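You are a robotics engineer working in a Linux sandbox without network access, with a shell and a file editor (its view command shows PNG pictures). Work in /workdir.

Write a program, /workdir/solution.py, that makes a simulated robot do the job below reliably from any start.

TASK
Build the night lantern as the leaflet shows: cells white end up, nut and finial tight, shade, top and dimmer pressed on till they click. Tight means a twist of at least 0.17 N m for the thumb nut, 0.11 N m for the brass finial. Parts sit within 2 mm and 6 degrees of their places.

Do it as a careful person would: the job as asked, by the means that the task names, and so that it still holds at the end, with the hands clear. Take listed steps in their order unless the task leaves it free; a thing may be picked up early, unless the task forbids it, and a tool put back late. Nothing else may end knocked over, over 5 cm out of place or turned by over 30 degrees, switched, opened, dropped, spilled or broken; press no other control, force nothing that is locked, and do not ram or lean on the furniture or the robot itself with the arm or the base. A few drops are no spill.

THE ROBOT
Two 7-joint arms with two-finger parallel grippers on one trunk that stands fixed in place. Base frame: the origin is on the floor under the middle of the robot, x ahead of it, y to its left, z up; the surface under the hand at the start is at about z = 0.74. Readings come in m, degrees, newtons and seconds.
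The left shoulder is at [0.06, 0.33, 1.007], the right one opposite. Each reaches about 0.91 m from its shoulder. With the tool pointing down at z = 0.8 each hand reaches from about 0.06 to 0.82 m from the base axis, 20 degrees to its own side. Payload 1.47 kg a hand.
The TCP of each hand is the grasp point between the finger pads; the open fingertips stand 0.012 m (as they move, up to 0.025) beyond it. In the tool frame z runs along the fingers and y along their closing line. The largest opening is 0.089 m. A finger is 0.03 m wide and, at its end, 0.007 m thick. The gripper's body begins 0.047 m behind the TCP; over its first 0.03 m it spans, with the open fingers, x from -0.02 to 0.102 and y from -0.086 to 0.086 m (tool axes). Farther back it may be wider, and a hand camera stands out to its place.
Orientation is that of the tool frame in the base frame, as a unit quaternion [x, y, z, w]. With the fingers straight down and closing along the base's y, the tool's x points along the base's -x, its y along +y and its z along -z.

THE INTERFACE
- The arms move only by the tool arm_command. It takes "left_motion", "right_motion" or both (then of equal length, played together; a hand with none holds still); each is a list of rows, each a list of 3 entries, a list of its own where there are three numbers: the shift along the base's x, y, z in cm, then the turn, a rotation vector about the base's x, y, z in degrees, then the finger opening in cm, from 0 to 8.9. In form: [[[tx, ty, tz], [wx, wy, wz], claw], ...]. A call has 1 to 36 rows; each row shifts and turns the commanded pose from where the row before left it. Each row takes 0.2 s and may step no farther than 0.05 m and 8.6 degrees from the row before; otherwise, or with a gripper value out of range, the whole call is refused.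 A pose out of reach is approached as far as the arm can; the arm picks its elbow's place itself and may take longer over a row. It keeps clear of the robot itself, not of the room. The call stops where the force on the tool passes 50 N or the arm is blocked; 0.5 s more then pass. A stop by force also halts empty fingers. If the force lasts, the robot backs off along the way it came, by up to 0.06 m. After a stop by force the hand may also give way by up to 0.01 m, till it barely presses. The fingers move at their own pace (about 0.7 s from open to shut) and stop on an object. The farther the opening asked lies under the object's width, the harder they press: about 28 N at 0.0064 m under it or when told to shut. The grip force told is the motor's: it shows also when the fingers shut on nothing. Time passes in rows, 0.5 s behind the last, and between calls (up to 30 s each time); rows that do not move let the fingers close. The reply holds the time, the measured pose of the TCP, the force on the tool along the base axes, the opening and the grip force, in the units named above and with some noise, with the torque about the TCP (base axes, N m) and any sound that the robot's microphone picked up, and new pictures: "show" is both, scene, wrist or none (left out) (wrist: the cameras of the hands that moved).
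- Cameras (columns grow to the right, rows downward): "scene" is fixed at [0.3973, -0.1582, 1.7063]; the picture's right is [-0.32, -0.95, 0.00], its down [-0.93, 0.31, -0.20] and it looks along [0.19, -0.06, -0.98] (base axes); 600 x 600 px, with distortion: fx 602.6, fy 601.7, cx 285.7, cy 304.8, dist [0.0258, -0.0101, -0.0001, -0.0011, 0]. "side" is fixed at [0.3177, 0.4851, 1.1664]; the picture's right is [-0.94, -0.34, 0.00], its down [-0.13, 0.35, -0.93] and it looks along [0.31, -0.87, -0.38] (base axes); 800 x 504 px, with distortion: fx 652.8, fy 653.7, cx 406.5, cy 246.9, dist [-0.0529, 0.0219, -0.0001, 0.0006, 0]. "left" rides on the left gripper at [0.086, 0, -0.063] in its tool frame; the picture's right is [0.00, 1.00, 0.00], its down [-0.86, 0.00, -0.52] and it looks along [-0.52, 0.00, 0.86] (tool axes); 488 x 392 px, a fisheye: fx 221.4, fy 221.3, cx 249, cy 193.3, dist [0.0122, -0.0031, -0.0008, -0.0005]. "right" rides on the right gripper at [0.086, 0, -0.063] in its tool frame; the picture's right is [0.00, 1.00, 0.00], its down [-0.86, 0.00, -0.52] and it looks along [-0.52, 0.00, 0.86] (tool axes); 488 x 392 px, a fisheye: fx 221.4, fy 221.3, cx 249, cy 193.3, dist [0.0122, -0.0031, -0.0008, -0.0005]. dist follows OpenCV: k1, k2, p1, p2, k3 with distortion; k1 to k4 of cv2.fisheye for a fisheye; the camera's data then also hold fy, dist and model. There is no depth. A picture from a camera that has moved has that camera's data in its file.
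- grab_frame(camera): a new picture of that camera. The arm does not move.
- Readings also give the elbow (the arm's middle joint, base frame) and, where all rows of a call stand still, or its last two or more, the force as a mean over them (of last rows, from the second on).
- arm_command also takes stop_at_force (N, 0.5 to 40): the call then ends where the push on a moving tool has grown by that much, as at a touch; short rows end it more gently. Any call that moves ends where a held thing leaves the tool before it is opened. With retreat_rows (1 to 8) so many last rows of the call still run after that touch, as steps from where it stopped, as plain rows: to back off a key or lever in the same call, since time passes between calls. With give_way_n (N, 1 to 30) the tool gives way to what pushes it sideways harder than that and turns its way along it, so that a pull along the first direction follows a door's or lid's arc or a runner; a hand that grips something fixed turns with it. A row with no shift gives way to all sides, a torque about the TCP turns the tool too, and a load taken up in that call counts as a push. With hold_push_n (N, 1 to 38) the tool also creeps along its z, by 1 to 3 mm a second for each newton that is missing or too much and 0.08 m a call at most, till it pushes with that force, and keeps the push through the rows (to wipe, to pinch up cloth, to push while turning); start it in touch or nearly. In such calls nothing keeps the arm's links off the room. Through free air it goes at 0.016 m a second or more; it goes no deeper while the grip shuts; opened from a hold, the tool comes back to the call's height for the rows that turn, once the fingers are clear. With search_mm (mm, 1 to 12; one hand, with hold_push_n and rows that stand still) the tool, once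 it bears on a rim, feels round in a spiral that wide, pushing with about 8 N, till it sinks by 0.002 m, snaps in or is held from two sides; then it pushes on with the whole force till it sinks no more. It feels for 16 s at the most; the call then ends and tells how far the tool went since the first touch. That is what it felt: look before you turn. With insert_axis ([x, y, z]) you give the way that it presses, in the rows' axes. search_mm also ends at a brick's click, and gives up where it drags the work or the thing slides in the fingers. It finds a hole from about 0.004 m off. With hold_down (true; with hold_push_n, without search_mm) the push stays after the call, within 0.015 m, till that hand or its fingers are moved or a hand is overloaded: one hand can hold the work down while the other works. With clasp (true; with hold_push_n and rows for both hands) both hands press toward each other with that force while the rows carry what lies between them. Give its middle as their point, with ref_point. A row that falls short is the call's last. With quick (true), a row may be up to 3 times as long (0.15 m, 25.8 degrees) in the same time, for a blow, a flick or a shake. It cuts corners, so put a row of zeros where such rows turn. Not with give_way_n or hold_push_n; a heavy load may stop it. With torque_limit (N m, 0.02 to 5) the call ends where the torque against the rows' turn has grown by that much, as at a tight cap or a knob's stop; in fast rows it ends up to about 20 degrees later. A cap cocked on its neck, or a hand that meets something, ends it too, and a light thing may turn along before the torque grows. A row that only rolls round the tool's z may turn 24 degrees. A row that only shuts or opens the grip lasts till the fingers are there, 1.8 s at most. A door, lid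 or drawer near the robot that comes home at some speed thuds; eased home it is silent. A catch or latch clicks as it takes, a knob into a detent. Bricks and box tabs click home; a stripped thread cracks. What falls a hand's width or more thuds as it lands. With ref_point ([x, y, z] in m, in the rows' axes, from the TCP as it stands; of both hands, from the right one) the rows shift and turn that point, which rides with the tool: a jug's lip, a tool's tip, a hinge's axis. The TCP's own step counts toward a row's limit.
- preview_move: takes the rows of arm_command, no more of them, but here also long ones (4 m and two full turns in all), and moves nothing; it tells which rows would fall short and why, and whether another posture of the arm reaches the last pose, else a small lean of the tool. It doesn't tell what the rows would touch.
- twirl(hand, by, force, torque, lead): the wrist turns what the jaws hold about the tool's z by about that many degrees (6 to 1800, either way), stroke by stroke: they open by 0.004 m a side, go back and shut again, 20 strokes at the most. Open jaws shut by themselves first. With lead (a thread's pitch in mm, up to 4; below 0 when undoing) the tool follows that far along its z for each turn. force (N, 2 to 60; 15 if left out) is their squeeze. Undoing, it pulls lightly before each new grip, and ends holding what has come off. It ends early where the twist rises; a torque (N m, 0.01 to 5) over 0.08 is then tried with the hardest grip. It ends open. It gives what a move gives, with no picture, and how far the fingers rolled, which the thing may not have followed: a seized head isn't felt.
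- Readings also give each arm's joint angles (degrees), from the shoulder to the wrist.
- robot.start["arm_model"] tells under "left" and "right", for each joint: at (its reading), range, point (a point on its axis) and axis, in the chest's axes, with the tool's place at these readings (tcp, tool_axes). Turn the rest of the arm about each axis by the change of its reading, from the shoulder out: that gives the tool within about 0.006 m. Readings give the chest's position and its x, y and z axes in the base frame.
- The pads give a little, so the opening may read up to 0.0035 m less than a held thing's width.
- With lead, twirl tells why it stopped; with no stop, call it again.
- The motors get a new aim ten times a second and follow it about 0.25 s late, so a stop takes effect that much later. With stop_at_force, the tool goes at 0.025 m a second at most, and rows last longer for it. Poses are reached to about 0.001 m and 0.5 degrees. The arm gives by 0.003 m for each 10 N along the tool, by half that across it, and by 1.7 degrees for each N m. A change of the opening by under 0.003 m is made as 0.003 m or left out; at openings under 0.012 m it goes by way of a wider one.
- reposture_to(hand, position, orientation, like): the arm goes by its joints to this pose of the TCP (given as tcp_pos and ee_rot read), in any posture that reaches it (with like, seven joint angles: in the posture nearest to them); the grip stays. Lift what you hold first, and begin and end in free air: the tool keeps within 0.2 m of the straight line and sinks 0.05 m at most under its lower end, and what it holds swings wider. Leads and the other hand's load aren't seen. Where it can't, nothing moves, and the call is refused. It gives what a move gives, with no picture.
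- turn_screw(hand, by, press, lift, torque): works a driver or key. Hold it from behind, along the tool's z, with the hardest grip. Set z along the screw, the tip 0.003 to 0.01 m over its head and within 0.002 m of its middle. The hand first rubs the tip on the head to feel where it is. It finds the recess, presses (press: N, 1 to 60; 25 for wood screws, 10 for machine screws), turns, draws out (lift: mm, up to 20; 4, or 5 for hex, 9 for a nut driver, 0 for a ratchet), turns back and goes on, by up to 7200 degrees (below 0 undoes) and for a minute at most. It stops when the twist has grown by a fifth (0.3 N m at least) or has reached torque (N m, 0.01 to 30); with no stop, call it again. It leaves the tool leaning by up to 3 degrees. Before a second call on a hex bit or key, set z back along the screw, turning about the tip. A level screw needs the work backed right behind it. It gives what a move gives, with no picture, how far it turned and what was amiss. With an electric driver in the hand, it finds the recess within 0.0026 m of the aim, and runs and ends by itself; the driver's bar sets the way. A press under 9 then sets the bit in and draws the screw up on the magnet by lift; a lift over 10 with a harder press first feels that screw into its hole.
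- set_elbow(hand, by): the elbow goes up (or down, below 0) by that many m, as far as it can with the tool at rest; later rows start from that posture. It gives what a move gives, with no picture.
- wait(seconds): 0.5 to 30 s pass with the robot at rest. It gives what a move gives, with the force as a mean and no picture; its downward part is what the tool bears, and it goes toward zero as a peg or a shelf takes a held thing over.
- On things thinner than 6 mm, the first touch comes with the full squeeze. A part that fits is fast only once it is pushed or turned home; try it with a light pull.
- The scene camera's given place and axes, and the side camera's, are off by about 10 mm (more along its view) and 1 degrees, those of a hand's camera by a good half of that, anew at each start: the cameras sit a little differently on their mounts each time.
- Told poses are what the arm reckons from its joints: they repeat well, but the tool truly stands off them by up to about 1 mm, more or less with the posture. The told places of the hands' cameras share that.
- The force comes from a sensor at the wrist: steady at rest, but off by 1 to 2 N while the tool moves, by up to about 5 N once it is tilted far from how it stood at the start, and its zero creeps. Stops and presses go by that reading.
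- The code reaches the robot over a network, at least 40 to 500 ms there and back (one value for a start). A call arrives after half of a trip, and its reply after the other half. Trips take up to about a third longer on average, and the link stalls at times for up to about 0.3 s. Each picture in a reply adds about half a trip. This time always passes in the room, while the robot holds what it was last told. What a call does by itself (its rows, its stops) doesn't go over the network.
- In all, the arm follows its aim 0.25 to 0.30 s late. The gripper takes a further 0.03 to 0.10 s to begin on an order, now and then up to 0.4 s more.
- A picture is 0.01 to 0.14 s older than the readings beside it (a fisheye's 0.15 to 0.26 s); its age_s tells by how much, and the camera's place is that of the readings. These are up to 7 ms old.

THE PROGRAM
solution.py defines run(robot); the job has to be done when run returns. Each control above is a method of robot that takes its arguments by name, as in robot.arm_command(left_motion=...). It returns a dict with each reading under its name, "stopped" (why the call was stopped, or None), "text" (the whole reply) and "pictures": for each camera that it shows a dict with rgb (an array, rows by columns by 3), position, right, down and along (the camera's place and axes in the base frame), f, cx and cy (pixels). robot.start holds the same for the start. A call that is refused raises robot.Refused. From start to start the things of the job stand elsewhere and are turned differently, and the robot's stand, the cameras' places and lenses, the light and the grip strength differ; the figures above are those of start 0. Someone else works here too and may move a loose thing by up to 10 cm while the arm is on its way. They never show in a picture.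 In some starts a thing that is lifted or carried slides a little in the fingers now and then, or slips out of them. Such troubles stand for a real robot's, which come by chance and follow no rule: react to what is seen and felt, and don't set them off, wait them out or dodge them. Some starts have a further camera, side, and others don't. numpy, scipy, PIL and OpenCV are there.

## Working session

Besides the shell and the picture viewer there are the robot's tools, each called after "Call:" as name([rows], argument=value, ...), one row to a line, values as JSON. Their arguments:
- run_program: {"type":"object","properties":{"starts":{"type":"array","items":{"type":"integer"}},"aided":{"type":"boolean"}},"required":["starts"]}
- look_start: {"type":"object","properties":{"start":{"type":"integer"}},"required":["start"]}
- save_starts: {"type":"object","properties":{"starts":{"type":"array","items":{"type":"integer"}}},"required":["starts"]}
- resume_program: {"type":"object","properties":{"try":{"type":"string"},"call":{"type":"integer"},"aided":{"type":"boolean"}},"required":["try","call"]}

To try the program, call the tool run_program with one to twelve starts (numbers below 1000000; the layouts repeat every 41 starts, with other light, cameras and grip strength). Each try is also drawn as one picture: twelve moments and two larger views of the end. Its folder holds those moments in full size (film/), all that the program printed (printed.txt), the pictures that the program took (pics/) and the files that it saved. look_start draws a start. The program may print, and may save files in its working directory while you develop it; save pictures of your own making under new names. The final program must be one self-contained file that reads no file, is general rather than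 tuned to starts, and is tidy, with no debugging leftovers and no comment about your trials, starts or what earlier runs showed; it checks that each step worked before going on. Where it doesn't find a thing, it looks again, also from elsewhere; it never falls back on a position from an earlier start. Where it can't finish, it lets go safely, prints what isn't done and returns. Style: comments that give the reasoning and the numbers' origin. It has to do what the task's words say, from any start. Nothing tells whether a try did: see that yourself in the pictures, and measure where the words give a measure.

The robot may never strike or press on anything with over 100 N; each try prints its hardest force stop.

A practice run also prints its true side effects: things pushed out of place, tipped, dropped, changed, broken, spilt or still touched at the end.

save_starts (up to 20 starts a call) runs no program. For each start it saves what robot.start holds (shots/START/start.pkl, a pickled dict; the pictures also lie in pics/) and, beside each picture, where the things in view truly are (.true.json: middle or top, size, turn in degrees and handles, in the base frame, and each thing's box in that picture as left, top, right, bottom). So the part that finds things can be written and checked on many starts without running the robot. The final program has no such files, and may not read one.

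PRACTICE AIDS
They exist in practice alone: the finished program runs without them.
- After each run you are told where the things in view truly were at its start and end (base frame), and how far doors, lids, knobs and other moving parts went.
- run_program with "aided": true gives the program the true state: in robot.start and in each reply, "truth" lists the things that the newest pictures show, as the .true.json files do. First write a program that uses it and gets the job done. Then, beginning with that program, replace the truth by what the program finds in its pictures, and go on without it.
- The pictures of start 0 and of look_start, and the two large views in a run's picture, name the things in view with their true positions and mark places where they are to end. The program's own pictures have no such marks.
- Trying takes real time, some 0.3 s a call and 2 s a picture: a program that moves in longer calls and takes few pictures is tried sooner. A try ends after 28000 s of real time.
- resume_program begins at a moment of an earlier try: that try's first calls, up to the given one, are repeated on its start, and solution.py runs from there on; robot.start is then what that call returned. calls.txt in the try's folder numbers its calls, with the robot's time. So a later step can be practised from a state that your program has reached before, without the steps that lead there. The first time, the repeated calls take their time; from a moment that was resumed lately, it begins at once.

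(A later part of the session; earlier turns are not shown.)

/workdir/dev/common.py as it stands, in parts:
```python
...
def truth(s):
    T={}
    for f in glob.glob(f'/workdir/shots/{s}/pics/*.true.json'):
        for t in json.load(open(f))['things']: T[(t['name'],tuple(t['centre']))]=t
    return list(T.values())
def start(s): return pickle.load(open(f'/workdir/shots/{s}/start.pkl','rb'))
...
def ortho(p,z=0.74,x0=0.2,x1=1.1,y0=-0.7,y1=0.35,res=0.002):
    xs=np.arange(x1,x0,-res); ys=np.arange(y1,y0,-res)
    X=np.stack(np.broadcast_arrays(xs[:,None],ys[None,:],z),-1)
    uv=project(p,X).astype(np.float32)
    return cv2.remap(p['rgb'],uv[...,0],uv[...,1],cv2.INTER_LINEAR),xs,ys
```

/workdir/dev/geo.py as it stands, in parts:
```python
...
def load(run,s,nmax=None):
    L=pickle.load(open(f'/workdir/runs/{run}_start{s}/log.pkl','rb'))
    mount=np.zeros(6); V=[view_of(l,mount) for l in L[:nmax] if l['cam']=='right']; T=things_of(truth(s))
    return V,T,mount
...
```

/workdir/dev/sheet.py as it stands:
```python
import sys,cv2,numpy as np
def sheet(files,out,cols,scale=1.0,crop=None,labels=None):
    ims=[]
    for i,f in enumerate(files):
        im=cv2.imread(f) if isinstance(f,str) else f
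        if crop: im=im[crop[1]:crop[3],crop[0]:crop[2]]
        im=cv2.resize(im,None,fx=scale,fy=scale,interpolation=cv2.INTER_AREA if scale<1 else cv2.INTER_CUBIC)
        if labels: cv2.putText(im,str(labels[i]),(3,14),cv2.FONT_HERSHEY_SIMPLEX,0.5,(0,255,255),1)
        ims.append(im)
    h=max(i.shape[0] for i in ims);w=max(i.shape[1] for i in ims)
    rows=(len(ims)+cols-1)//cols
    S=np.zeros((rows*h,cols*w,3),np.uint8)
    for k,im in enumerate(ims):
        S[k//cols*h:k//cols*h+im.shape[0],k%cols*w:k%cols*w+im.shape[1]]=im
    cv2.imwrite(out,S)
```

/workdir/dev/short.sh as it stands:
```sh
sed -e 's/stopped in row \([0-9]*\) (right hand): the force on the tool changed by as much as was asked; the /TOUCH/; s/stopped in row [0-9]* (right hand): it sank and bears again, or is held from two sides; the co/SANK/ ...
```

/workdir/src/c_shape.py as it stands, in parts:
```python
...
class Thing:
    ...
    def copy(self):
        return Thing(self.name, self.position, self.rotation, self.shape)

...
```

```bash
cd /workdir; sh dev/short.sh runs/013_start18/printed.txt | cut -c1-260 | sed -n '18,150p'
```

```text
 side 20 0.012
 look plate [-1.17 0.25 0. ] 0.3817996084690094
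 spare 0.004387253916471323
 grip 39 t 65.7 part [135.07 0.82 0. ] F [ 0.1 -0.2 0.1] M [0.04, 0.02, 0.0] w 52.8 27.8 []
 held 41 t 67.8 part [134.67 0.72 79.5 ] F [-0.1 -0.5 0. ] M [0.08, -0.01, 0.0] w 52.8 28.3 []
 look foot [0.15 0.13 0. ] 0.3920695185661316
 offset (0, 0)
 in hand [-0.51 0. -0.77] tilt [ 0. 0.21 -0. ] 0.3289584219455719
 enter 47 t 77.7 part [ 0.17 -0.3 82.6 ] F [-0.3 -0.4 0. ] M [0.07, -0.04, 0.01] w 52.8 27.7 []
 in hand [-0.07 0. -1.01] tilt [0. 0.29 0. ] 0.3296842575073242
 push 49 t 80.2 part [ 0.37 -0.2 79.8 ] F [-0.3 -0.3 -0.1] M [0.04, -0.05, 0.01] w 52.8 27.4 []
 in hand [-0.34 0. -1.27] tilt [-0. 0.27 0. ] 0.3201873004436493
 truth [([0.577, -0.163, 0.783], [0.74, 0.827], 0, -92.0), ([0.578, -0.163, 0.827], [0.82, 0.834], 0, 90.0)]
 down 51 t 83.4 part [ 0.62 -0.09 67.9 ] F [ 0.2 -0.3 0.6] M [0.04, 0.01, 0.01] w 52.4 27.9 TOUCH []
nut
 side 110 0.012
 look nut [0.21 0.06 0. ] 0.25530585646629333
 spare 0.008692860737896435
 grip 60 t 97.2 part [-193.09 -110.94 0. ] F [-0.4 -0.6 0.1] M [0.11, -0.06, 0.01] w 23.2 28.1 []
 held 62 t 99.3 part [-192.38 -111.34 80.3 ] F [ 0.2 -0.1 -0.1] M [0.02, 0.03, 0.0] w 23.2 27.8 []
 look foot [ 0.25 -0.14 0. ] 0.40446802973747253
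 offset (1.5, 1)
 in hand [ 0.69 0. -1.1 ] tilt [-0. 2.96 0. ] 0.2940714657306671
 enter 68 t 109.9 part [ 1.55 -0.17 87.1 ] F [-0.2 -0.2 0.1] M [0.04, -0.04, 0.01] w 23.2 28.0 TOUCH []
 in hand [ 0.92 -0. -0.93] tilt [ 0. 3.01 -0. ] 0.2971445620059967
 push 70 t 112.4 part [ 1.65 -0.17 87. ] F [-1.5 -0.3 3.8] M [0.05, 0.03, 0.01] w 23.2 28.5 []
 in hand [ 0.6 0. -0.6] tilt [-0. 2.87 -0. ] 0.31101328134536743
 search 72 t 121.0 part [-1.06 -0.35 83.1 ] F [ 1.4 0.7 -0.1] M [0.06, -0.05, 0.01] w 23.2 27.7 SANK [' [-0.0029, -0.0002, -0.0041]']
 in hand [ 1.02 -0. -0.92] tilt [ 0. 3.09 -0. ] 0.3012583255767822
 truth [([0.577, -0.163, 0.783], [0.74, 0.827], 0, -92.0), ([0.577, -0.163, 0.831], [0.823, 0.839], 0, -3.0)]
[-103.1 -50.4 105.3 105.1 53.1 68.6 -35.3]
 pull 74 t 123.6 part [-1.03 -0.36 83.1 ] F [-0.1 0. -0.5] M [0.04, 0.0, 0.0] w 23.2 27.4 TOUCH []
 push 75 t 125.3 part [-1.03 -0.36 83.1 ] F [-0.9 -0.2 2.4] M [0.04, -0.01, 0.0] w 23.2 27.6 []
 q [-100.4 -70.3 90.5 103.2 70.7 85. 158. ] swivel 74 tilt 0.3
 roll 76 t 128.1 part [-0.33 -0.52 82.2 ] F [-0.8 -0.3 2.2] M [0.0, -0.02, 0.01] w 23.2 27.9 []
 pull 77 t 129.9 part [-0.33 -0.52 82.2 ] F [-0.3 -0.1 -0.1] M [0.01, -0.04, -0.02] w 23.2 27.8 TOUCH []
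 open 78 t 131.1 part [-0.23 -0.45 82.3 ] F [-0.4 -0.2 0.5] M [0.03, -0.05, 0.0] w 32.5 0.0 []
 q [-115.5 -32.5 126.4 107.4 31.3 55.9 -140.6] swivel 26 tilt 0.2
 back 79 t 134.7 part [-0.13 -1.03 82.2 ] F [ 0. -0.7 -0.2] M [0.1, 0.0, 0.01] w 32.5 0.1 []
 shut 80 t 135.9 part [ 0.37 -1.03 82.1 ] F [ 0. 0. -0.1] M [0.02, 0.0, 0.02] w 23.2 28.2 []
 q [-100.3 -69.6 91.2 103.4 70.2 83.9 160.1] swivel 73 tilt 0.4
 roll 81 t 139.9 part [ 0.5 -0.55 80.71] F [-0.4 -0.9 2.6] M [0.11, 0.03, 0.02] w 23.2 27.7 []
 open 82 t 141.1 part [ 0.2 -0.25 79.21] F [-0.1 0. 0. ] M [0.01, -0.01, 0.0] w 32.5 0.1 []
 q [-116.1 -32.2 127.5 107.7 30.9 55. -140.5] swivel 26 tilt 0.5
 back 83 t 144.6 part [ 0.12 -0.12 79.51] F [-0.3 -0.1 0.2] M [0.03, -0.05, 0.0] w 32.5 0.2 []
 shut 84 t 145.8 part [ 0.42 -0.82 80.21] F [-0.1 -0.3 0.8] M [-0.02, 0.03, 0.0] w 23.2 28.0 []
 q [-100.1 -70.1 91. 103.8 70.9 83.8 159.7] swivel 73 tilt 0.6
 roll 85 t 149.9 part [ 0.73 -0.55 79.01] F [-0.1 -0.8 0. ] M [-0.05, -0.02, -0.01] w 23.2 27.8 []
 open 86 t 151.1 part [ 0.83 -0.55 79.71] F [-0.2 -0.3 -0.3] M [0.04, -0.03, 0.0] w 32.5 0.1 []
 q [-115.2 -32.6 126.3 107.9 31.9 55.1 -140.6] swivel 26 tilt 0.7
 back 87 t 154.8 part [ 0.73 -0.72 79.71] F [-0.5 -0.2 0.2] M [0.04, -0.08, 0.0] w 32.5 0.1 []
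 shut 88 t 155.9 part [ 0.53 -0.82 79.61] F [-1. -0.7 0.1] M [-0.02, -0.06, 0.0] w 23.2 28.4 []
 q [-100.1 -69.5 91.5 103.7 70.3 83.3 160.5] swivel 72 tilt 0.7
 roll 89 t 159.9 part [ 0.63 -0.62 78.41] F [-0.2 -0.8 2.6] M [0.0, -0.06, 0.0] w 23.2 27.9 []
 open 90 t 161.1 part [ 0.67 -0.59 77.21] F [-0.3 -0.2 0. ] M [0.04, -0.05, 0.0] w 32.5 0.0 []
 q [-115.3 -32.9 126.4 107.8 32.1 55.2 -141.3] swivel 26 tilt 0.5
 back 91 t 164.7 part [ 0.14 -0.36 78.21] F [-0.2 -0.2 -0.1] M [0.02, -0.03, 0.0] w 32.5 0.2 []
 shut 92 t 165.9 part [-0.03 -0.4 77.21] F [ 0.8 0.8 -0.1] M [0.03, 0.01, 0.01] w 23.2 28.0 []
 q [-100.1 -70.2 91.3 103.9 71. 83.5 159.9] swivel 73 tilt 0.6
 roll 93 t 170.2 part [ 0.83 -0.48 76.11] F [ 0.8 -0.1 -2.1] M [-0.02, 0.0, -0.02] w 23.2 27.5 []
 open 94 t 172.2 part [ 0.63 -0.58 77.01] F [ 0. 0. -0.1] M [0.01, 0.0, 0.01] w 32.5 0.0 []
 q [-115. -33. 126.2 108.1 32.3 54.7 -141.1] swivel 27 tilt 0.8
 back 95 t 175.8 part [ 0.63 -0.83 77.21] F [ 0.1 0. -0.2] M [0.02, 0.01, 0.01] w 32.5 0.1 []
 shut 96 t 177.0 part [ 0.57 -0.71 77.31] F [ 0.1 -0.5 0.2] M [0.06, 0.02, -0.01] w 23.2 28.0 []
 q [-100. -69.6 91.7 104.1 70.7 82.9 160.2] swivel 72 tilt 0.7
 roll 97 t 181.4 part [ 0.8 -0.59 75.81] F [-0.9 0. 2.4] M [-0.01, 0.0, 0.03] w 23.2 27.7 []
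 open 98 t 182.6 part [ 0.6 -0.39 74.41] F [ 0. -0.1 -0.2] M [0.01, -0.01, 0.0] w 32.5 0.1 []
 q [-115.3 -33.1 126.7 108.2 32.2 54.4 -141.1] swivel 26 tilt 0.7
 back 99 t 186.2 part [ 0.57 -0.71 74.71] F [-0.5 -0.2 -0.2] M [0.02, -0.07, 0.01] w 32.5 0.1 []
 shut 100 t 187.4 part [ 0.63 -0.53 74.71] F [-0.4 0.1 -0.1] M [0.03, 0.03, 0.01] w 23.2 27.2 []
 q [-100. -70.2 91.6 104.3 71.3 83.1 159.8] swivel 73 tilt 0.7
 roll 101 t 190.9 part [ 0.6 -1.39 73.71] F [-1.3 -3.1 -0.4] M [0.0, 0.21, 0.03] w 23.2 27.8 []
 open 102 t 192.1 part [ 0.8 -0.19 74.91] F [ 0. -0.1 -0.6] M [0.02, 0.0, -0.01] w 32.5 0.0 []
 q [-115.6 -32.8 127.1 108.4 31.8 54.1 -141. ] swivel 26 tilt 0.8
 back 103 t 195.7 part [-0.29 -1.39 74.11] F [-0.5 0.1 0. ] M [0.0, -0.07, 0.01] w 32.5 0.1 []
 shut 104 t 196.9 part [-0.27 -1.03 74.51] F [-0.7 -1. 0.2] M [0.01, -0.06, 0.02] w 23.2 27.6 []
 q [-107. -42.4 114.2 106.9 44.6 60.8 -75.3] swivel 39 tilt 0.6
 roll 105 t 199.2 part [-0.92 -1.25 74.2 ] F [0.1 0. 0. ] M [0.05, 0.0, -0.06] w 23.2 28.4 stopped in row 4 (right hand): the torque grew by the amount asked; the commanded pose is []
 truth [([0.577, -0.164, 0.783], [0.74, 0.827], 0, -94.0), ([0.577, -0.164, 0.825], [0.817, 0.833], 0, -3.0)]
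 q [-109.4 -39.4 118. 107. 40.6 58.8 -98.1] swivel 35 tilt 0.4
 zero 109 t 204.2 part [-0.27 -0.93 74.3 ] F [-0.1 -0.3 -0.3] M [0.05, -0.01, 0.0] w 32.5 0.2 []
 q [-108.8 -40. 117.1 107. 41.4 59.3 -93.8] swivel 36 tilt 0.4
 step 112 t 207.7 part [-0.72 -0.94 74.3 ] F [ 0. -0.2 -0.2] M [0.05, 0.0, 0.06] w 24.9 27.7 []
 q [-108.3 -40.7 116.2 106.9 42.3 59.8 -89.2] swivel 37 tilt 0.5
 step 114 t 210.1 part [-0.64 -1. 74.3 ] F [-0.5 -0.1 -0.2] M [0.01, -0.09, 0.07] w 24.9 27.5 []
 q [-107.8 -41.4 115.5 106.8 43. 60.2 -84.7] swivel 37 tilt 0.5
 step 116 t 212.5 part [-0.69 -0.89 74.3 ] F [-0.2 0.1 -0.2] M [-0.03, -0.03, 0.09] w 24.9 27.9 []
 truth [([0.577, -0.164, 0.783], [0.74, 0.827], 0, -94.0), ([0.577, -0.164, 0.825], [0.817, 0.833], 0, -14.0)]
 q [-107.4 -42.2 114.6 106.6 43.9 60.8 -79.9] swivel 38 tilt 0.5
 step 119 t 216.0 part [-0.65 -0.79 74.3 ] F [0.2 0.3 0.1] M [-0.03, 0.0, 0.05] w 24.9 27.6 []
 q [-107. -42.8 113.9 106.6 44.9 61.3 -75.3] swivel 39 tilt 0.5
 step 121 t 218.4 part [-0.78 -0.88 74.3 ] F [ 0.1 -0.6 0. ] M [0.02, -0.01, -0.02] w 24.3 28.1 []
 q [-106.6 -43.5 113.2 106.4 45.7 61.8 -70.8] swivel 40 tilt 0.4
 step 123 t 220.7 part [-0.62 -0.55 74.3 ] F [ 0.1 0. -0.2] M [0.07, 0.0, -0.03] w 23.9 28.0 []
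 truth [([0.577, -0.164, 0.783], [0.74, 0.827], 0, -94.0), ([0.577, -0.164, 0.825], [0.817, 0.833], 0, -14.0)]
 q [-106.1 -44.2 112.4 106.5 46.4 62.2 -66.3] swivel 41 tilt 0.6
 step 126 t 224.2 part [-0.75 -0.81 74.3 ] F [-1.1 -0.9 0.4] M [0.08, 0.01, 0.01] w 23.2 27.5 []
 q [-105.8 -44.9 111.8 106.3 47.1 62.7 -62.1] swivel 42 tilt 0.6
 step 128 t 226.5 part [-0.69 -0.8 74.3 ] F [ 0.6 0.1 -0.2] M [-0.05, -0.02, 0.1] w 23.2 27.9 []
 q [-105.5 -45.6 111.1 106.1 47.9 63.4 -57.3] swivel 43 tilt 0.4
 step 130 t 228.9 part [-0.83 -0.74 74.3 ] F [ 0.2 -0.4 0.2] M [0.04, 0.03, 0.1] w 23.2 27.5 []
 truth [([0.577, -0.164, 0.783], [0.74, 0.827], 0, -94.0), ([0.577, -0.164, 0.825], [0.817, 0.833], 0, -22.0)]
 q [-105.2 -46.3 110.5 106. 48.6 64. -52.9] swivel 43 tilt 0.3
 step 133 t 232.4 part [-0.99 -0.74 74.2 ] F [-0.8 -0.2 -0.5] M [0.06, 0.03, 0.13] w 23.2 27.8 []
 q [-104.8 -47. 109.8 106. 49.4 64.3 -48.2] swivel 44 tilt 0.5
 step 135 t 234.7 part [-1.14 -0.45 74.2 ] F [ 0.4 -0.8 -0.2] M [0.14, 0.05, 0.11] w 23.2 27.9 []
 q [-104.3 -47.7 109.1 106.1 50.2 64.7 -43.5] swivel 45 tilt 0.6
 step 137 t 237.1 part [-1.11 -0.2 74.1 ] F [0.4 0.2 0. ] M [0.13, -0.01, 0.09] w 23.6 28.3 []
 truth [([0.577, -0.164, 0.783], [0.74, 0.827], 0, -100.0), ([0.577, -0.164, 0.825], [0.817, 0.833], 0, -35.0)]
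 q [-104.1 -48.4 108.4 105.9 50.9 65.3 -38.6] swivel 46 tilt 0.6
 step 140 t 240.5 part [-1.13 -0.43 74.1 ] F [ 0.4 -0.2 -0.3] M [-0.05, 0.06, 0.17] w 23.6 27.5 []
 q [-103.9 -49. 107.9 105.8 51.6 65.9 -34.3] swivel 47 tilt 0.4
 step 142 t 242.9 part [-1.34 -0.08 74. ] F [2.1 1.8 0. ] M [0.01, 0.04, 0.1] w 23.6 27.7 []
 q [-103.8 -49.6 107.4 105.8 52.4 66.3 -30. ] swivel 48 tilt 0.5
 pstep 143 t 244.7 part [-1.11 -0. 73.8 ] F [-4.8 0.9 11.5] M [-0.01, 0.19, 0.11] w 23.6 28.0 []
 rest 144 t 246.0 part [-1.1 -0.07 73.8 ] F [-4.9 1. 11.3] M [0.01, 0.16, 0.08] w 23.6 28.0 []
 q [-103.5 -50.4 106.8 105.7 53.2 66.8 -25. ] swivel 49 tilt 0.5
 pstep 145 t 247.8 part [-1.12 -0.06 73.8 ] F [-5.9 0.6 12.6] M [-0.03, 0.16, 0.19] w 23.6 28.0 []
 rest 146 t 249.2 part [-1.02 -0.12 73.8 ] F [-5.8 0.8 12.9] M [0.01, 0.16, 0.11] w 23.6 28.2 []
 truth [([0.577, -0.163, 0.783], [0.74, 0.827], 0, -103.0), ([0.577, -0.163, 0.825], [0.817, 0.833], 0, -56.0)]
 q [-103.5 -50.9 106.3 105.5 53.8 67.4 -20.6] swivel 49 tilt 0.5
 pstep 148 t 252.1 part [-0.93 -0.42 73.4 ] F [-5.5 1.1 13.1] M [-0.03, 0.16, 0.19] w 23.6 27.7 []
 rest 149 t 253.4 part [-0.99 -0.42 73.4 ] F [-5.6 1. 13.2] M [0.0, 0.17, 0.11] w 23.6 28.2 []
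 q [-103.2 -51.6 105.7 105.5 54.4 67.9 -15.7] swivel 50 tilt 0.5
 pstep 150 t 255.2 part [-0.83 -0.38 73.4 ] F [-4.8 1.2 11.5] M [-0.1, 0.21, 0.23] w 23.6 27.6 []
 rest 151 t 256.6 part [-0.9 -0.44 73.4 ] F [-4.8 1.3 11.3] M [-0.06, 0.22, 0.09] w 23.6 28.1 []
 truth [([0.577, -0.163, 0.783], [0.74, 0.827], 0, -103.0), ([0.577, -0.163, 0.825], [0.817, 0.833], 0, -66.0)]
 q [-103.2 -52.3 105.2 105.2 55. 68.6 -10.8] swivel 51 tilt 0.3
 pstep 153 t 259.5 part [-0.86 -0.5 73.4 ] F [-4.6 1.1 10.7] M [-0.07, 0.2, 0.2] w 23.6 28.2 []
 rest 154 t 260.8 part [-0.76 -0.49 73.4 ] F [-4.4 1.4 10.6] M [-0.1, 0.24, 0.1] w 23.6 28.2 []
 q [-103. -53. 104.7 105.1 55.5 69.1 -6.4] swivel 52 tilt 0.3
 pstep 155 t 262.6 part [-0.76 -0.45 73.4 ] F [-4.4 0.9 11.4] M [0.01, 0.21, 0.19] w 23.6 28.1 []
 rest 156 t 264.0 part [-0.76 -0.45 73.4 ] F [-4.5 1.2 11.3] M [0.01, 0.21, 0.12] w 23.6 27.7 []
```

```bash
cd /workdir; python3 - <<'E'
import sys; sys.path.insert(0,'dev')
from common import *
NAME={'lantern foot':'foot','green cell':'cell','battery barrel':'barrel','brass collar':'collar','light plate':'plate','amber filter':'filter','thumb nut':'nut','lantern shade':'shade','lantern top':'top','brass finial':'finial','dimmer cap':'dimmer'}
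for s in range(30):
    T=truth(s); w=[t for t in T if t['name']=='anchor winch']
    y0=w[0]['centre'][1] if w else [t for t in T if t['name']=='foremast'][0]['centre'][1]
    wall=y0-0.665
    P=[(NAME[t['name']],np.array(t['centre'][:2]),t['yaw']) for t in T if t['name'] in NAME]
    f=[p for p in P if p[0]=='foot']
    d=lambda p:np.hypot(*(p-[0.06,-0.33]))
    far=[(n,round(d(p),2)) for n,p,_ in P if d(p)>0.70]
    near=[(n,round(p[1]-wall,3)) for n,p,_ in P if p[1]-wall<0.075]
    close=[(n,round(d(p),2)) for n,p,_ in P if d(p)<0.33]
    print(s,len(P),'foot',f[0][1] if f else None,round(f[0][2]),'d',round(d(f[0][1]),2),'wall',round(f[0][1][1]-wall,3),'far',far,'wall',near,'close',close)
E
grep -h "twirl\|grip" runs/010_start*/printed.txt | grep -v "^ *truth" | sed -e 's/  */ /g' | awk '{print}' | cut -c1-220 | tail -42
```

```text
0 13 foot [ 0.614 -0.27 ] -105 d 0.56 wall 0.28 far [('cell', np.float64(0.74)), ('dimmer', np.float64(0.71))] wall [] close []
1 13 foot [ 0.568 -0.217] -13 d 0.52 wall 0.283 far [('barrel', np.float64(0.71)), ('collar', np.float64(0.81)), ('plate', np.float64(0.72))] wall [] close []
2 13 foot [ 0.677 -0.235] -92 d 0.62 wall 0.315 far [('barrel', np.float64(0.72)), ('collar', np.float64(0.83)), ('shade', np.float64(0.75))] wall [] close []
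3 13 foot [ 0.519 -0.308] 0 d 0.46 wall 0.192 far [('collar', np.float64(0.74)), ('filter', np.float64(0.71))] wall [] close []
4 13 foot [ 0.599 -0.278] -90 d 0.54 wall 0.322 far [('collar', np.float64(0.74))] wall [] close [('cell', np.float64(0.31))]
5 13 foot [ 0.574 -0.164] -140 d 0.54 wall 0.336 far [('collar', np.float64(0.7)), ('plate', np.float64(0.71))] wall [] close [('nut', np.float64(0.3))]
6 13 foot [ 0.625 -0.485] -136 d 0.59 wall 0.065 far [('plate', np.float64(0.72))] wall [('foot', np.float64(0.065))] close [('nut', np.float64(0.29)), ('top', np.float64(0.31))]
7 13 foot [ 0.526 -0.178] -14 d 0.49 wall 0.372 far [('shade', np.float64(0.72))] wall [('top', np.float64(0.073)), ('dimmer', np.float64(0.066))] close []
8 13 foot [ 0.459 -0.156] 171 d 0.44 wall 0.394 far [('barrel', np.float64(0.7)), ('collar', np.float64(0.83)), ('plate', np.float64(0.78))] wall [] close []
9 13 foot [ 0.568 -0.214] -88 d 0.52 wall 0.336 far [] wall [('top', np.float64(0.059))] close []
10 13 foot [ 0.569 -0.144] -90 d 0.54 wall 0.356 far [('plate', np.float64(0.77))] wall [] close []
11 13 foot [ 0.603 -0.107] -78 d 0.59 wall 0.393 far [] wall [('finial', np.float64(0.07))] close []
12 13 foot [ 0.54  -0.263] -49 d 0.48 wall 0.287 far [('collar', np.float64(0.74))] wall [] close []
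13 13 foot [ 0.611 -0.148] 99 d 0.58 wall 0.352 far [('collar', np.float64(0.73))] wall [('dimmer', np.float64(0.073))] close []
14 13 foot [ 0.665 -0.298] -94 d 0.61 wall 0.202 far [('cell', np.float64(0.8)), ('collar', np.float64(0.72))] wall [] close [('finial', np.float64(0.31))]
15 13 foot [ 0.525 -0.209] 170 d 0.48 wall 0.341 far [('barrel', np.float64(0.73)), ('nut', np.float64(0.7)), ('dimmer', np.float64(0.76))] wall [] close []
16 13 foot [ 0.458 -0.243] 81 d 0.41 wall 0.257 far [] wall [] close [('shade', np.float64(0.28))]
17 13 foot [ 0.429 -0.186] -84 d 0.4 wall 0.364 far [('collar', np.float64(0.73)), ('shade', np.float64(0.71))] wall [('cell', np.float64(0.034)), ('top', np.float64(0.071))] close []
18 13 foot [ 0.577 -0.163] -92 d 0.54 wall 0.337 far [] wall [] close [('nut', np.float64(0.33))]
19 13 foot [ 0.554 -0.145] -98 d 0.53 wall 0.355 far [('plate', np.float64(0.76))] wall [] close []
20 13 foot [ 0.379 -0.256] -93 d 0.33 wall 0.244 far [('collar', np.float64(0.76)), ('shade', np.float64(0.73))] wall [] close [('foot', np.float64(0.33))]
21 13 foot [ 0.665 -0.158] -85 d 0.63 wall 0.342 far [('barrel', np.float64(0.76)), ('collar', np.float64(0.8))] wall [] close []
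22 13 foot [ 0.519 -0.282] -176 d 0.46 wall 0.318 far [] wall [] close []
23 13 foot [ 0.513 -0.28 ] 15 d 0.46 wall 0.27 far [] wall [('shade', np.float64(0.071))] close []
24 13 foot [ 0.642 -0.176] 173 d 0.6 wall 0.324 far [('filter', np.float64(0.75)), ('nut', np.float64(0.71)), ('dimmer', np.float64(0.72))] wall [] close []
25 13 foot [ 0.751 -0.303] -83 d 0.69 wall 0.247 far [] wall [] close []
26 13 foot [ 0.581 -0.127] 6 d 0.56 wall 0.373 far [('plate', np.float64(0.8))] wall [] close []
27 13 foot [ 0.593 -0.104] 33 d 0.58 wall 0.396 far [('cell', np.float64(0.81)), ('collar', np.float64(0.73))] wall [('dimmer', np.float64(0.064))] close [('top', np.float64(0.3))]
28 13 foot [ 0.616 -0.103] 108 d 0.6 wall 0.397 far [('collar', np.float64(0.79)), ('plate', np.float64(0.71))] wall [] close []
29 13 foot [ 0.68  -0.341] -106 d 0.62 wall 0.159 far [('collar', np.float64(0.76)), ('dimmer', np.float64(0.73))] wall [] close []
 grip 414 t 796.0 part [-146. -241.49 -0.03] F [ 0.3 -0.2 -0.1] M [0.03, 0.04, 0.01] w 49.8 25.2 []
 grip 43 t 69.4 part [-84.8 252.81 0.08] F [-0.1 -0.6 0.6] M [0.06, 0.01, -0.01] w 14.3 23.1 []
 grip 77 t 122.1 part [-43.27 105.9 0.08] F [-0.2 -0.2 0.4] M [0.02, -0.02, -0.01] w 14.3 23.7 []
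 grip 112 t 177.2 part [ 5.26 134.88 0.08] F [ 0. -0.2 -0.1] M [0.01, 0.02, 0.0] w 14.3 22.7 []
 grip 146 t 227.0 part [199.7 164.35 0.08] F [ 0.1 -0.1 0.2] M [0.01, 0.0, -0.02] w 53.6 21.9 []
 grip 180 t 276.1 part [182.15 -9.02 0.08] F [ 0. -0.2 0.6] M [0.01, 0.0, -0.01] w 16.7 22.3 []
 grip 219 t 336.6 part [-106.59 334.1 0.08] F [-0.2 -0.2 0.5] M [0.01, -0.03, -0.02] w 60.1 21.4 []
 grip 252 t 385.6 part [ 89.63 259.32 0.08] F [-0.1 -0.4 0.3] M [0.03, -0.03, -0.01] w 53.6 21.9 []
 grip 287 t 436.9 part [118.24 48.81 0.08] F [-0.3 0.3 0.3] M [-0.04, -0.05, -0.02] w 23.2 16.0 []
 twirl 300 t 478.4 part [-0.55 1.05 82.19] F [-0.5 0.1 0.1] M [-0.01, -0.07, -0.03] w 35.3 0.1 ['fingers rolled: 360.0', 'strokes: 3']
 twirl 302 t 505.4 part [-1.03 -0.03 81.49] F [-0.5 -0.1 0.2] M [0.01, -0.07, -0.02] w 35.3 0.1 ['fingers rolled: 360.0', 'strokes: 3']
 twirl 304 t 533.4 part [-1.06 0.72 80.49] F [-0.6 0. 0.3] M [-0.01, -0.08, -0.01] w 35.3 0.1 ['fingers rolled: 360.0', 'strokes: 3']
 twirl 306 t 560.9 part [-0.99 -0.59 79.38] F [-0.3 0.1 0. ] M [-0.03, -0.04, -0.02] w 35.3 0.0 ['fingers rolled: 360.0', 'strokes: 3']
 twirl 308 t 589.1 part [-0.92 -0.46 78.38] F [-0.2 0.2 0. ] M [-0.04, -0.02, -0.02] w 35.3 0.1 ['fingers rolled: 360.0', 'strokes: 3']
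 twirl 310 t 616.6 part [-1.14 -0.8 76.98] F [-0.5 0.1 0.3] M [-0.03, -0.06, -0.02] w 35.3 0.0 ['fingers rolled: 360.0', 'strokes: 3']
 twirl 312 t 639.7 part [-0.23 0.02 76.69] F [-0.5 0.2 0.2] M [-0.04, -0.08, -0.02] w 35.3 0.1 the twist at the wrist rose to the torque asked for ['fingers rolled: 50.0', 'strokes: 2', 'stopped: the twist at the wrist r
 grip 336 t 671.9 part [242.45 84.42 0.08] F [-0.5 0.1 0.2] M [-0.01, -0.06, -0.01] w 37.2 21.8 []
 grip 370 t 722.9 part [-113.29 -97.28 0.08] F [-0.5 0.1 0.7] M [-0.03, -0.08, -0.02] w 48.7 24.4 []
 grip 409 t 784.7 part [ 98.73 157.23 0.08] F [-0.9 -0.2 2.9] M [0.05, -0.1, -0.02] w 49.6 19.6 []
 grip 446 t 842.8 part [224.57 -85.04 0.08] F [-0.7 0. 0.1] M [-0.01, -0.08, -0.03] w 24.8 22.0 []
 twirl 459 t 885.0 part [ 0.37 0.4 146.28] F [-0.5 -0.2 0.1] M [0.0, -0.08, -0.01] w 37.5 0.0 ['fingers rolled: 360.0', 'strokes: 3']
 twirl 461 t 912.7 part [ 1.15 1.18 145.78] F [-0.2 -0.6 0.2] M [0.07, -0.03, -0.01] w 37.5 0.1 ['fingers rolled: 360.0', 'strokes: 3']
 twirl 463 t 940.1 part [ 0. 0.88 145.38] F [-0.5 -0.5 0.4] M [0.05, -0.08, -0.02] w 37.5 0.1 ['fingers rolled: 360.0', 'strokes: 3']
 twirl 465 t 967.8 part [ 0.53 1.17 143.98] F [-0.5 -0.5 0.2] M [0.05, -0.09, -0.02] w 37.5 0.0 ['fingers rolled: 360.0', 'strokes: 3']
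 twirl 467 t 995.6 part [ 0.89 1.3 142.78] F [-0.4 -0.5 0.3] M [0.05, -0.06, -0.02] w 37.5 0.1 ['fingers rolled: 360.0', 'strokes: 3']
 twirl 469 t 1030.3 part [ -0.22 0.57 141.69] F [-0.6 -0.6 0.6] M [0.06, -0.11, -0.02] w 37.5 0.0 the twist at the wrist rose to the torque asked for ['fingers rolled: 311.0', 'strokes: 4', 'stopped: the twist at the wri
 grip 42 t 72.4 part [-226.56 64.75 0.02] F [-0.3 -0.4 0.1] M [0.03, -0.03, 0.01] w 14.4 23.4 []
 grip 78 t 132.2 part [-108.3 22.94 0.02] F [-0.2 -0.2 0.2] M [0.03, -0.06, 0.0] w 14.4 23.3 []
 grip 113 t 193.6 part [-208.35 14.48 0.02] F [-0.3 -0.4 -0.1] M [0.08, -0.05, 0.0] w 14.4 23.1 []
 grip 147 t 250.5 part [-94.9 223.14 0.02] F [-0.3 0. 0. ] M [-0.03, -0.04, 0.01] w 53.2 22.3 []
 grip 182 t 304.2 part [-18.81 200.3 0.02] F [ 0.1 -0.2 -0.1] M [0.01, 0.07, 0.0] w 16.7 22.2 []
 grip 219 t 370.7 part [-149.53 82.37 0.02] F [0.2 0. 0.3] M [0.01, 0.05, 0.0] w 59.7 22.3 []
 grip 254 t 433.7 part [134.77 1.22 0.02] F [ 0. -0.1 0.6] M [0.04, 0.06, 0.0] w 51.7 17.0 []
 grip 289 t 489.2 part [-193.49 -110.12 0.02] F [ 0.1 -0.1 0.6] M [0.05, 0.01, -0.01] w 23.9 21.9 []
 twirl 302 t 532.4 part [-0.81 -0.31 81.72] F [ 0. -0.2 0. ] M [0.06, 0.02, -0.01] w 35.2 0.0 ['fingers rolled: 360.0', 'strokes: 3']
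 twirl 304 t 560.5 part [-1.93 -0.63 79.82] F [ 0.1 -0.2 0.2] M [0.07, 0.03, 0.0] w 35.2 0.1 ['fingers rolled: 360.0', 'strokes: 3']
 twirl 306 t 588.0 part [-2.13 -0.49 79.03] F [0. 0.2 0.2] M [0.01, 0.01, -0.01] w 35.2 0.1 ['fingers rolled: 360.0', 'strokes: 3']
 twirl 308 t 616.4 part [-1.76 -0.7 77.63] F [-0.2 -0.2 0.4] M [0.07, -0.02, -0.01] w 35.2 0.0 ['fingers rolled: 360.0', 'strokes: 3']
 twirl 310 t 643.9 part [-1.7 -0.89 76.63] F [ 0. -0.4 0. ] M [0.09, 0.01, -0.01] w 35.2 0.1 ['fingers rolled: 360.0', 'strokes: 3']
 twirl 312 t 672.0 part [-1.83 -0.8 75.13] F [ 0. -0.2 -0.4] M [0.07, 0.03, -0.01] w 35.2 0.0 ['fingers rolled: 360.0', 'strokes: 3']
 twirl 314 t 708.8 part [-0.63 0.71 74.32] F [0.3 0. 0.2] M [0.03, 0.05, -0.01] w 35.2 0.1 the twist at the wrist rose to the torque asked for ['fingers rolled: 203.0', 'strokes: 4', 'stopped: the twist at the wrist rose
 grip 337 t 743.0 part [-160.65 -47.54 0.02] F [ 0.2 -0.3 0.1] M [0.06, 0.07, -0.01] w 36.9 16.2 []
```

```bash
cd /workdir; python3 - <<'E'
import sys; sys.path.insert(0,'dev')
from common import *
ims=[];lab=[]
for s in [0,1,2,3,5,6,8,11,14,17,21,25]:
    st=start(s); p=st['pictures']['scene']
    o,xs,ys=ortho(p,x0=0.15,x1=1.15,y0=-0.75,y1=0.45,res=0.003)
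    ims.append(o[:,:,::-1].copy()); lab.append(f"{s} {np.round(p['position'],2)} {'side' in st['pictures']}")
sheet(ims,'view/a.png',4,1,labels=lab)
for s in range(30):
    st=start(s); print(s,np.round(st['pictures']['scene']['position'],2),round(st['pictures']['scene']['f']),st['right_tcp_pos'],st['left_tcp_pos'],st['chest position'])
E
```

```text
0 [ 0.4  -0.16  1.71] 603 [0.3878, -0.3491, 1.1128] [0.4621, 0.0283, 1.0985] [-0.0001, 0.0001, 1.0068]
1 [ 0.25 -0.31  1.72] 759 [0.3833, -0.4106, 1.1129] [0.4589, 0.062, 1.0157] [0.0, 0.0, 1.0071]
2 [ 0.37 -0.12  1.76] 608 [0.4553, -0.4534, 1.0373] [0.4629, 0.0104, 1.0403] [-0.0002, 0.0, 1.0069]
3 [ 0.36 -0.21  1.75] 678 [0.4079, -0.4049, 1.1124] [0.4618, -0.0217, 1.0225] [0.0, 0.0, 1.0068]
4 [ 0.4  -0.38  1.74] 635 [0.3046, -0.4126, 1.1076] [0.4628, -0.0001, 1.0535] [0.0001, -0.0001, 1.007]
5 [ 0.37 -0.14  1.71] 598 [0.4517, -0.3539, 1.096] [0.4632, 0.0148, 1.0677] [-0.0, 0.0001, 1.007]
6 [ 0.39 -0.35  1.72] 719 [0.3174, -0.4079, 1.1007] [0.3865, -0.0614, 1.1019] [0.0, -0.0001, 1.0071]
7 [ 0.27 -0.21  1.68] 708 [0.3502, -0.4295, 1.1131] [0.4629, 0.015, 1.0337] [-0.0001, -0.0003, 1.0071]
8 [ 0.43 -0.22  1.77] 547 [0.4523, -0.4535, 1.0143] [0.462, 0.0326, 1.0036] [0.0, 0.0001, 1.0068]
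9 [ 0.35 -0.25  1.76] 585 [0.3875, -0.4295, 1.1115] [0.4627, -0.001, 1.0434] [0.0001, 0.0, 1.007]
10 [ 0.29 -0.09  1.72] 670 [0.4386, -0.3049, 1.0029] [0.4617, 0.0288, 1.0446] [0.0001, 0.0001, 1.007]
11 [0.34 0.08 1.66] 696 [0.4426, -0.2992, 1.0235] [0.5065, 0.0975, 1.0163] [0.0002, 0.0001, 1.007]
12 [ 0.35 -0.18  1.77] 597 [0.3562, -0.3981, 1.0889] [0.3889, -0.0436, 1.0967] [0.0, 0.0001, 1.0071]
13 [ 0.39 -0.24  1.73] 650 [0.3942, -0.3719, 1.0523] [0.4933, 0.0225, 1.0978] [-0.0001, -0.0001, 1.0069]
14 [ 0.26 -0.12  1.75] 650 [0.374, -0.3228, 1.1035] [0.4625, -0.0071, 1.0676] [0.0001, 0.0, 1.0072]
15 [ 0.44 -0.06  1.71] 675 [0.4423, -0.3796, 1.0875] [0.4577, 0.0674, 1.0385] [0.0001, -0.0, 1.0071]
16 [ 0.37 -0.08  1.79] 699 [0.3569, -0.3761, 1.0305] [0.5302, 0.0383, 1.0292] [0.0001, -0.0002, 1.007]
17 [ 0.4  -0.12  1.78] 549 [0.3599, -0.382, 1.113] [0.3896, -0.0421, 1.0476] [0.0003, -0.0, 1.0071]
18 [ 0.24 -0.05  1.75] 626 [0.3729, -0.2743, 1.086] [0.4594, 0.0596, 0.9825] [0.0001, 0.0001, 1.007]
19 [0.39 0.03 1.7 ] 685 [0.4369, -0.3074, 1.0426] [0.5089, 0.0896, 1.0468] [0.0002, -0.0001, 1.0069]
20 [ 0.27 -0.05  1.79] 834 [0.364, -0.3909, 1.0837] [0.4591, 0.056, 1.0324] [0.0, 0.0, 1.0071]
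21 [ 0.34 -0.07  1.75] 572 [0.3682, -0.3589, 1.1118] [0.4555, 0.0821, 1.0441] [0.0, -0.0002, 1.0068]
22 [ 0.41 -0.23  1.71] 670 [0.2867, -0.4057, 1.1113] [0.3903, -0.0292, 1.048] [0.0001, -0.0001, 1.0069]
23 [ 0.25 -0.31  1.72] 834 [0.2759, -0.3709, 1.0421] [0.4601, -0.0461, 1.0093] [-0.0, -0.0, 1.007]
24 [ 0.33 -0.2   1.78] 559 [0.3793, -0.3757, 1.0978] [0.4627, -0.0084, 1.0426] [0.0, -0.0001, 1.0071]
25 [ 0.39 -0.04  1.73] 613 [0.4757, -0.4294, 1.0305] [0.3893, 0.0435, 1.1019] [0.0002, -0.0, 1.007]
26 [ 0.39 -0.23  1.73] 826 [0.3714, -0.2759, 1.09] [0.4609, 0.0399, 0.9835] [-0.0002, -0.0, 1.0069]
27 [ 0.39 -0.09  1.73] 746 [0.3446, -0.31, 1.1105] [0.3906, -0.033, 1.0735] [0.0001, -0.0001, 1.007]
28 [ 0.15 -0.13  1.75] 834 [0.3793, -0.2653, 1.0635] [0.3827, 0.0829, 1.094] [0.0001, 0.0001, 1.007]
29 [ 0.25 -0.28  1.75] 834 [0.4189, -0.3751, 1.0949] [0.3907, 0.0362, 1.0596] [0.0, -0.0, 1.007]
```

View /workdir/view/a.png

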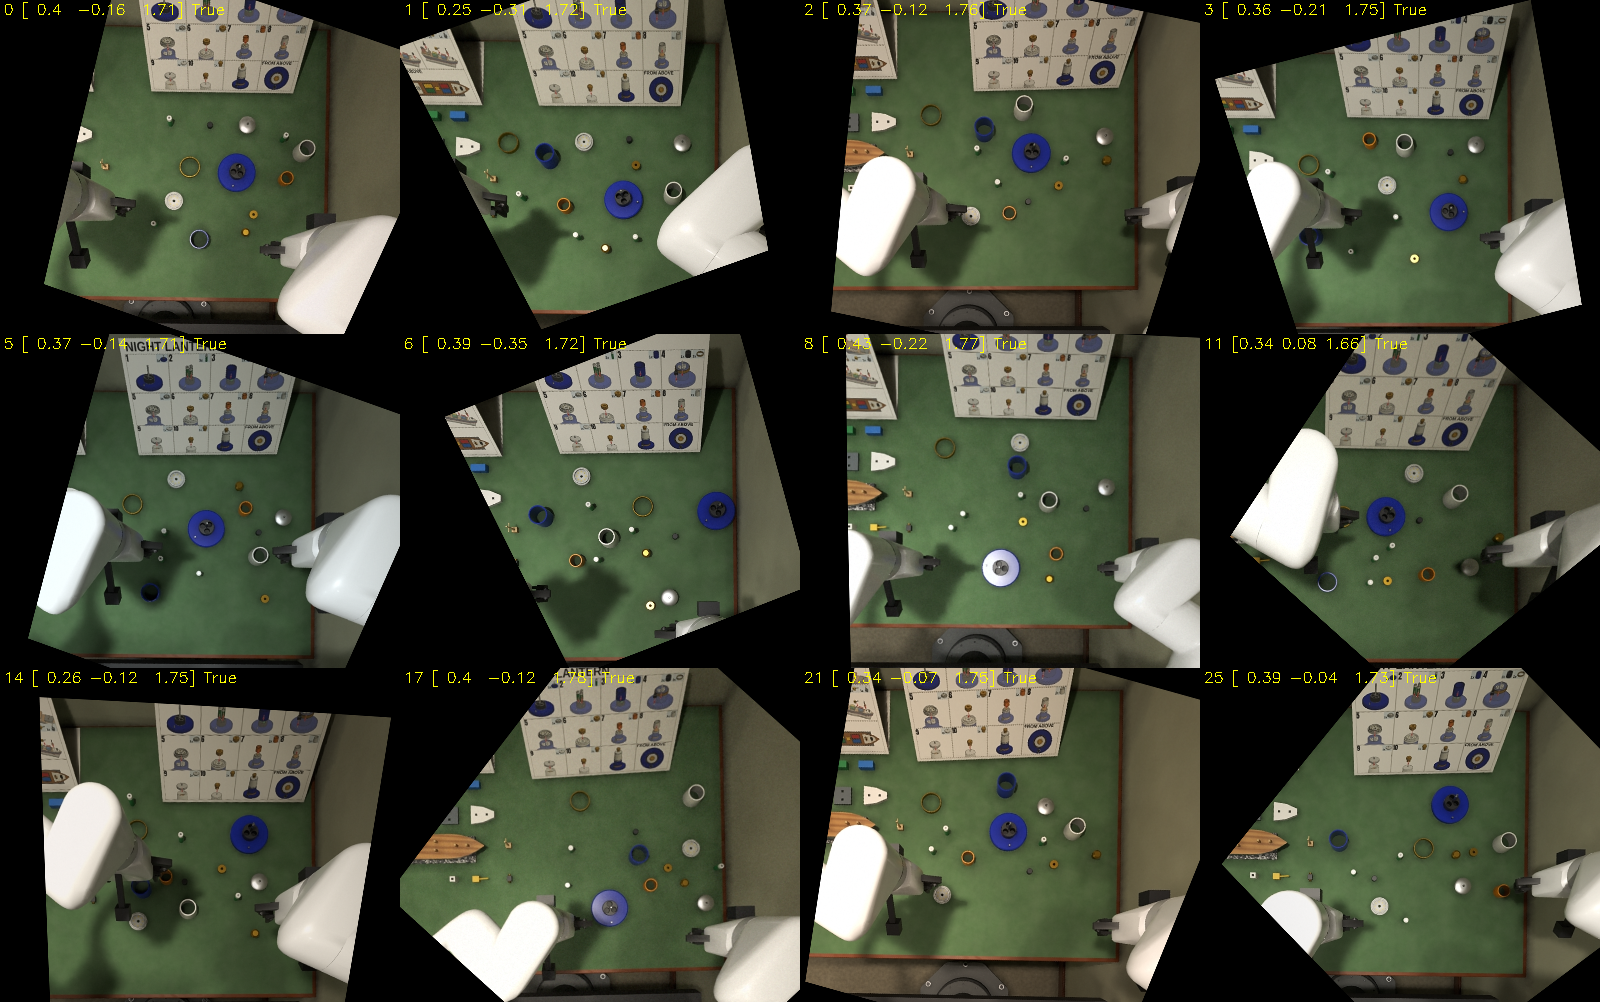

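```bash
cd /workdir; python3 - <<'E'
import sys; sys.path.insert(0,'dev')
from common import *
run='010_start11'
st,log=pickle.load(open(f'/workdir/runs/{run}/log.pkl','rb')); tags=pickle.load(open(f'/workdir/runs/{run}/tags.pkl','rb'))
ims=[st['pictures']['right']['rgb'][:,:,::-1].copy()]+[log[i-1][2]['pictures']['right']['rgb'][:,:,::-1].copy() for t,i in tags if t=='survey']
sheet(ims,'view/a.png',3,1)
E
```

```text
(no output)
```

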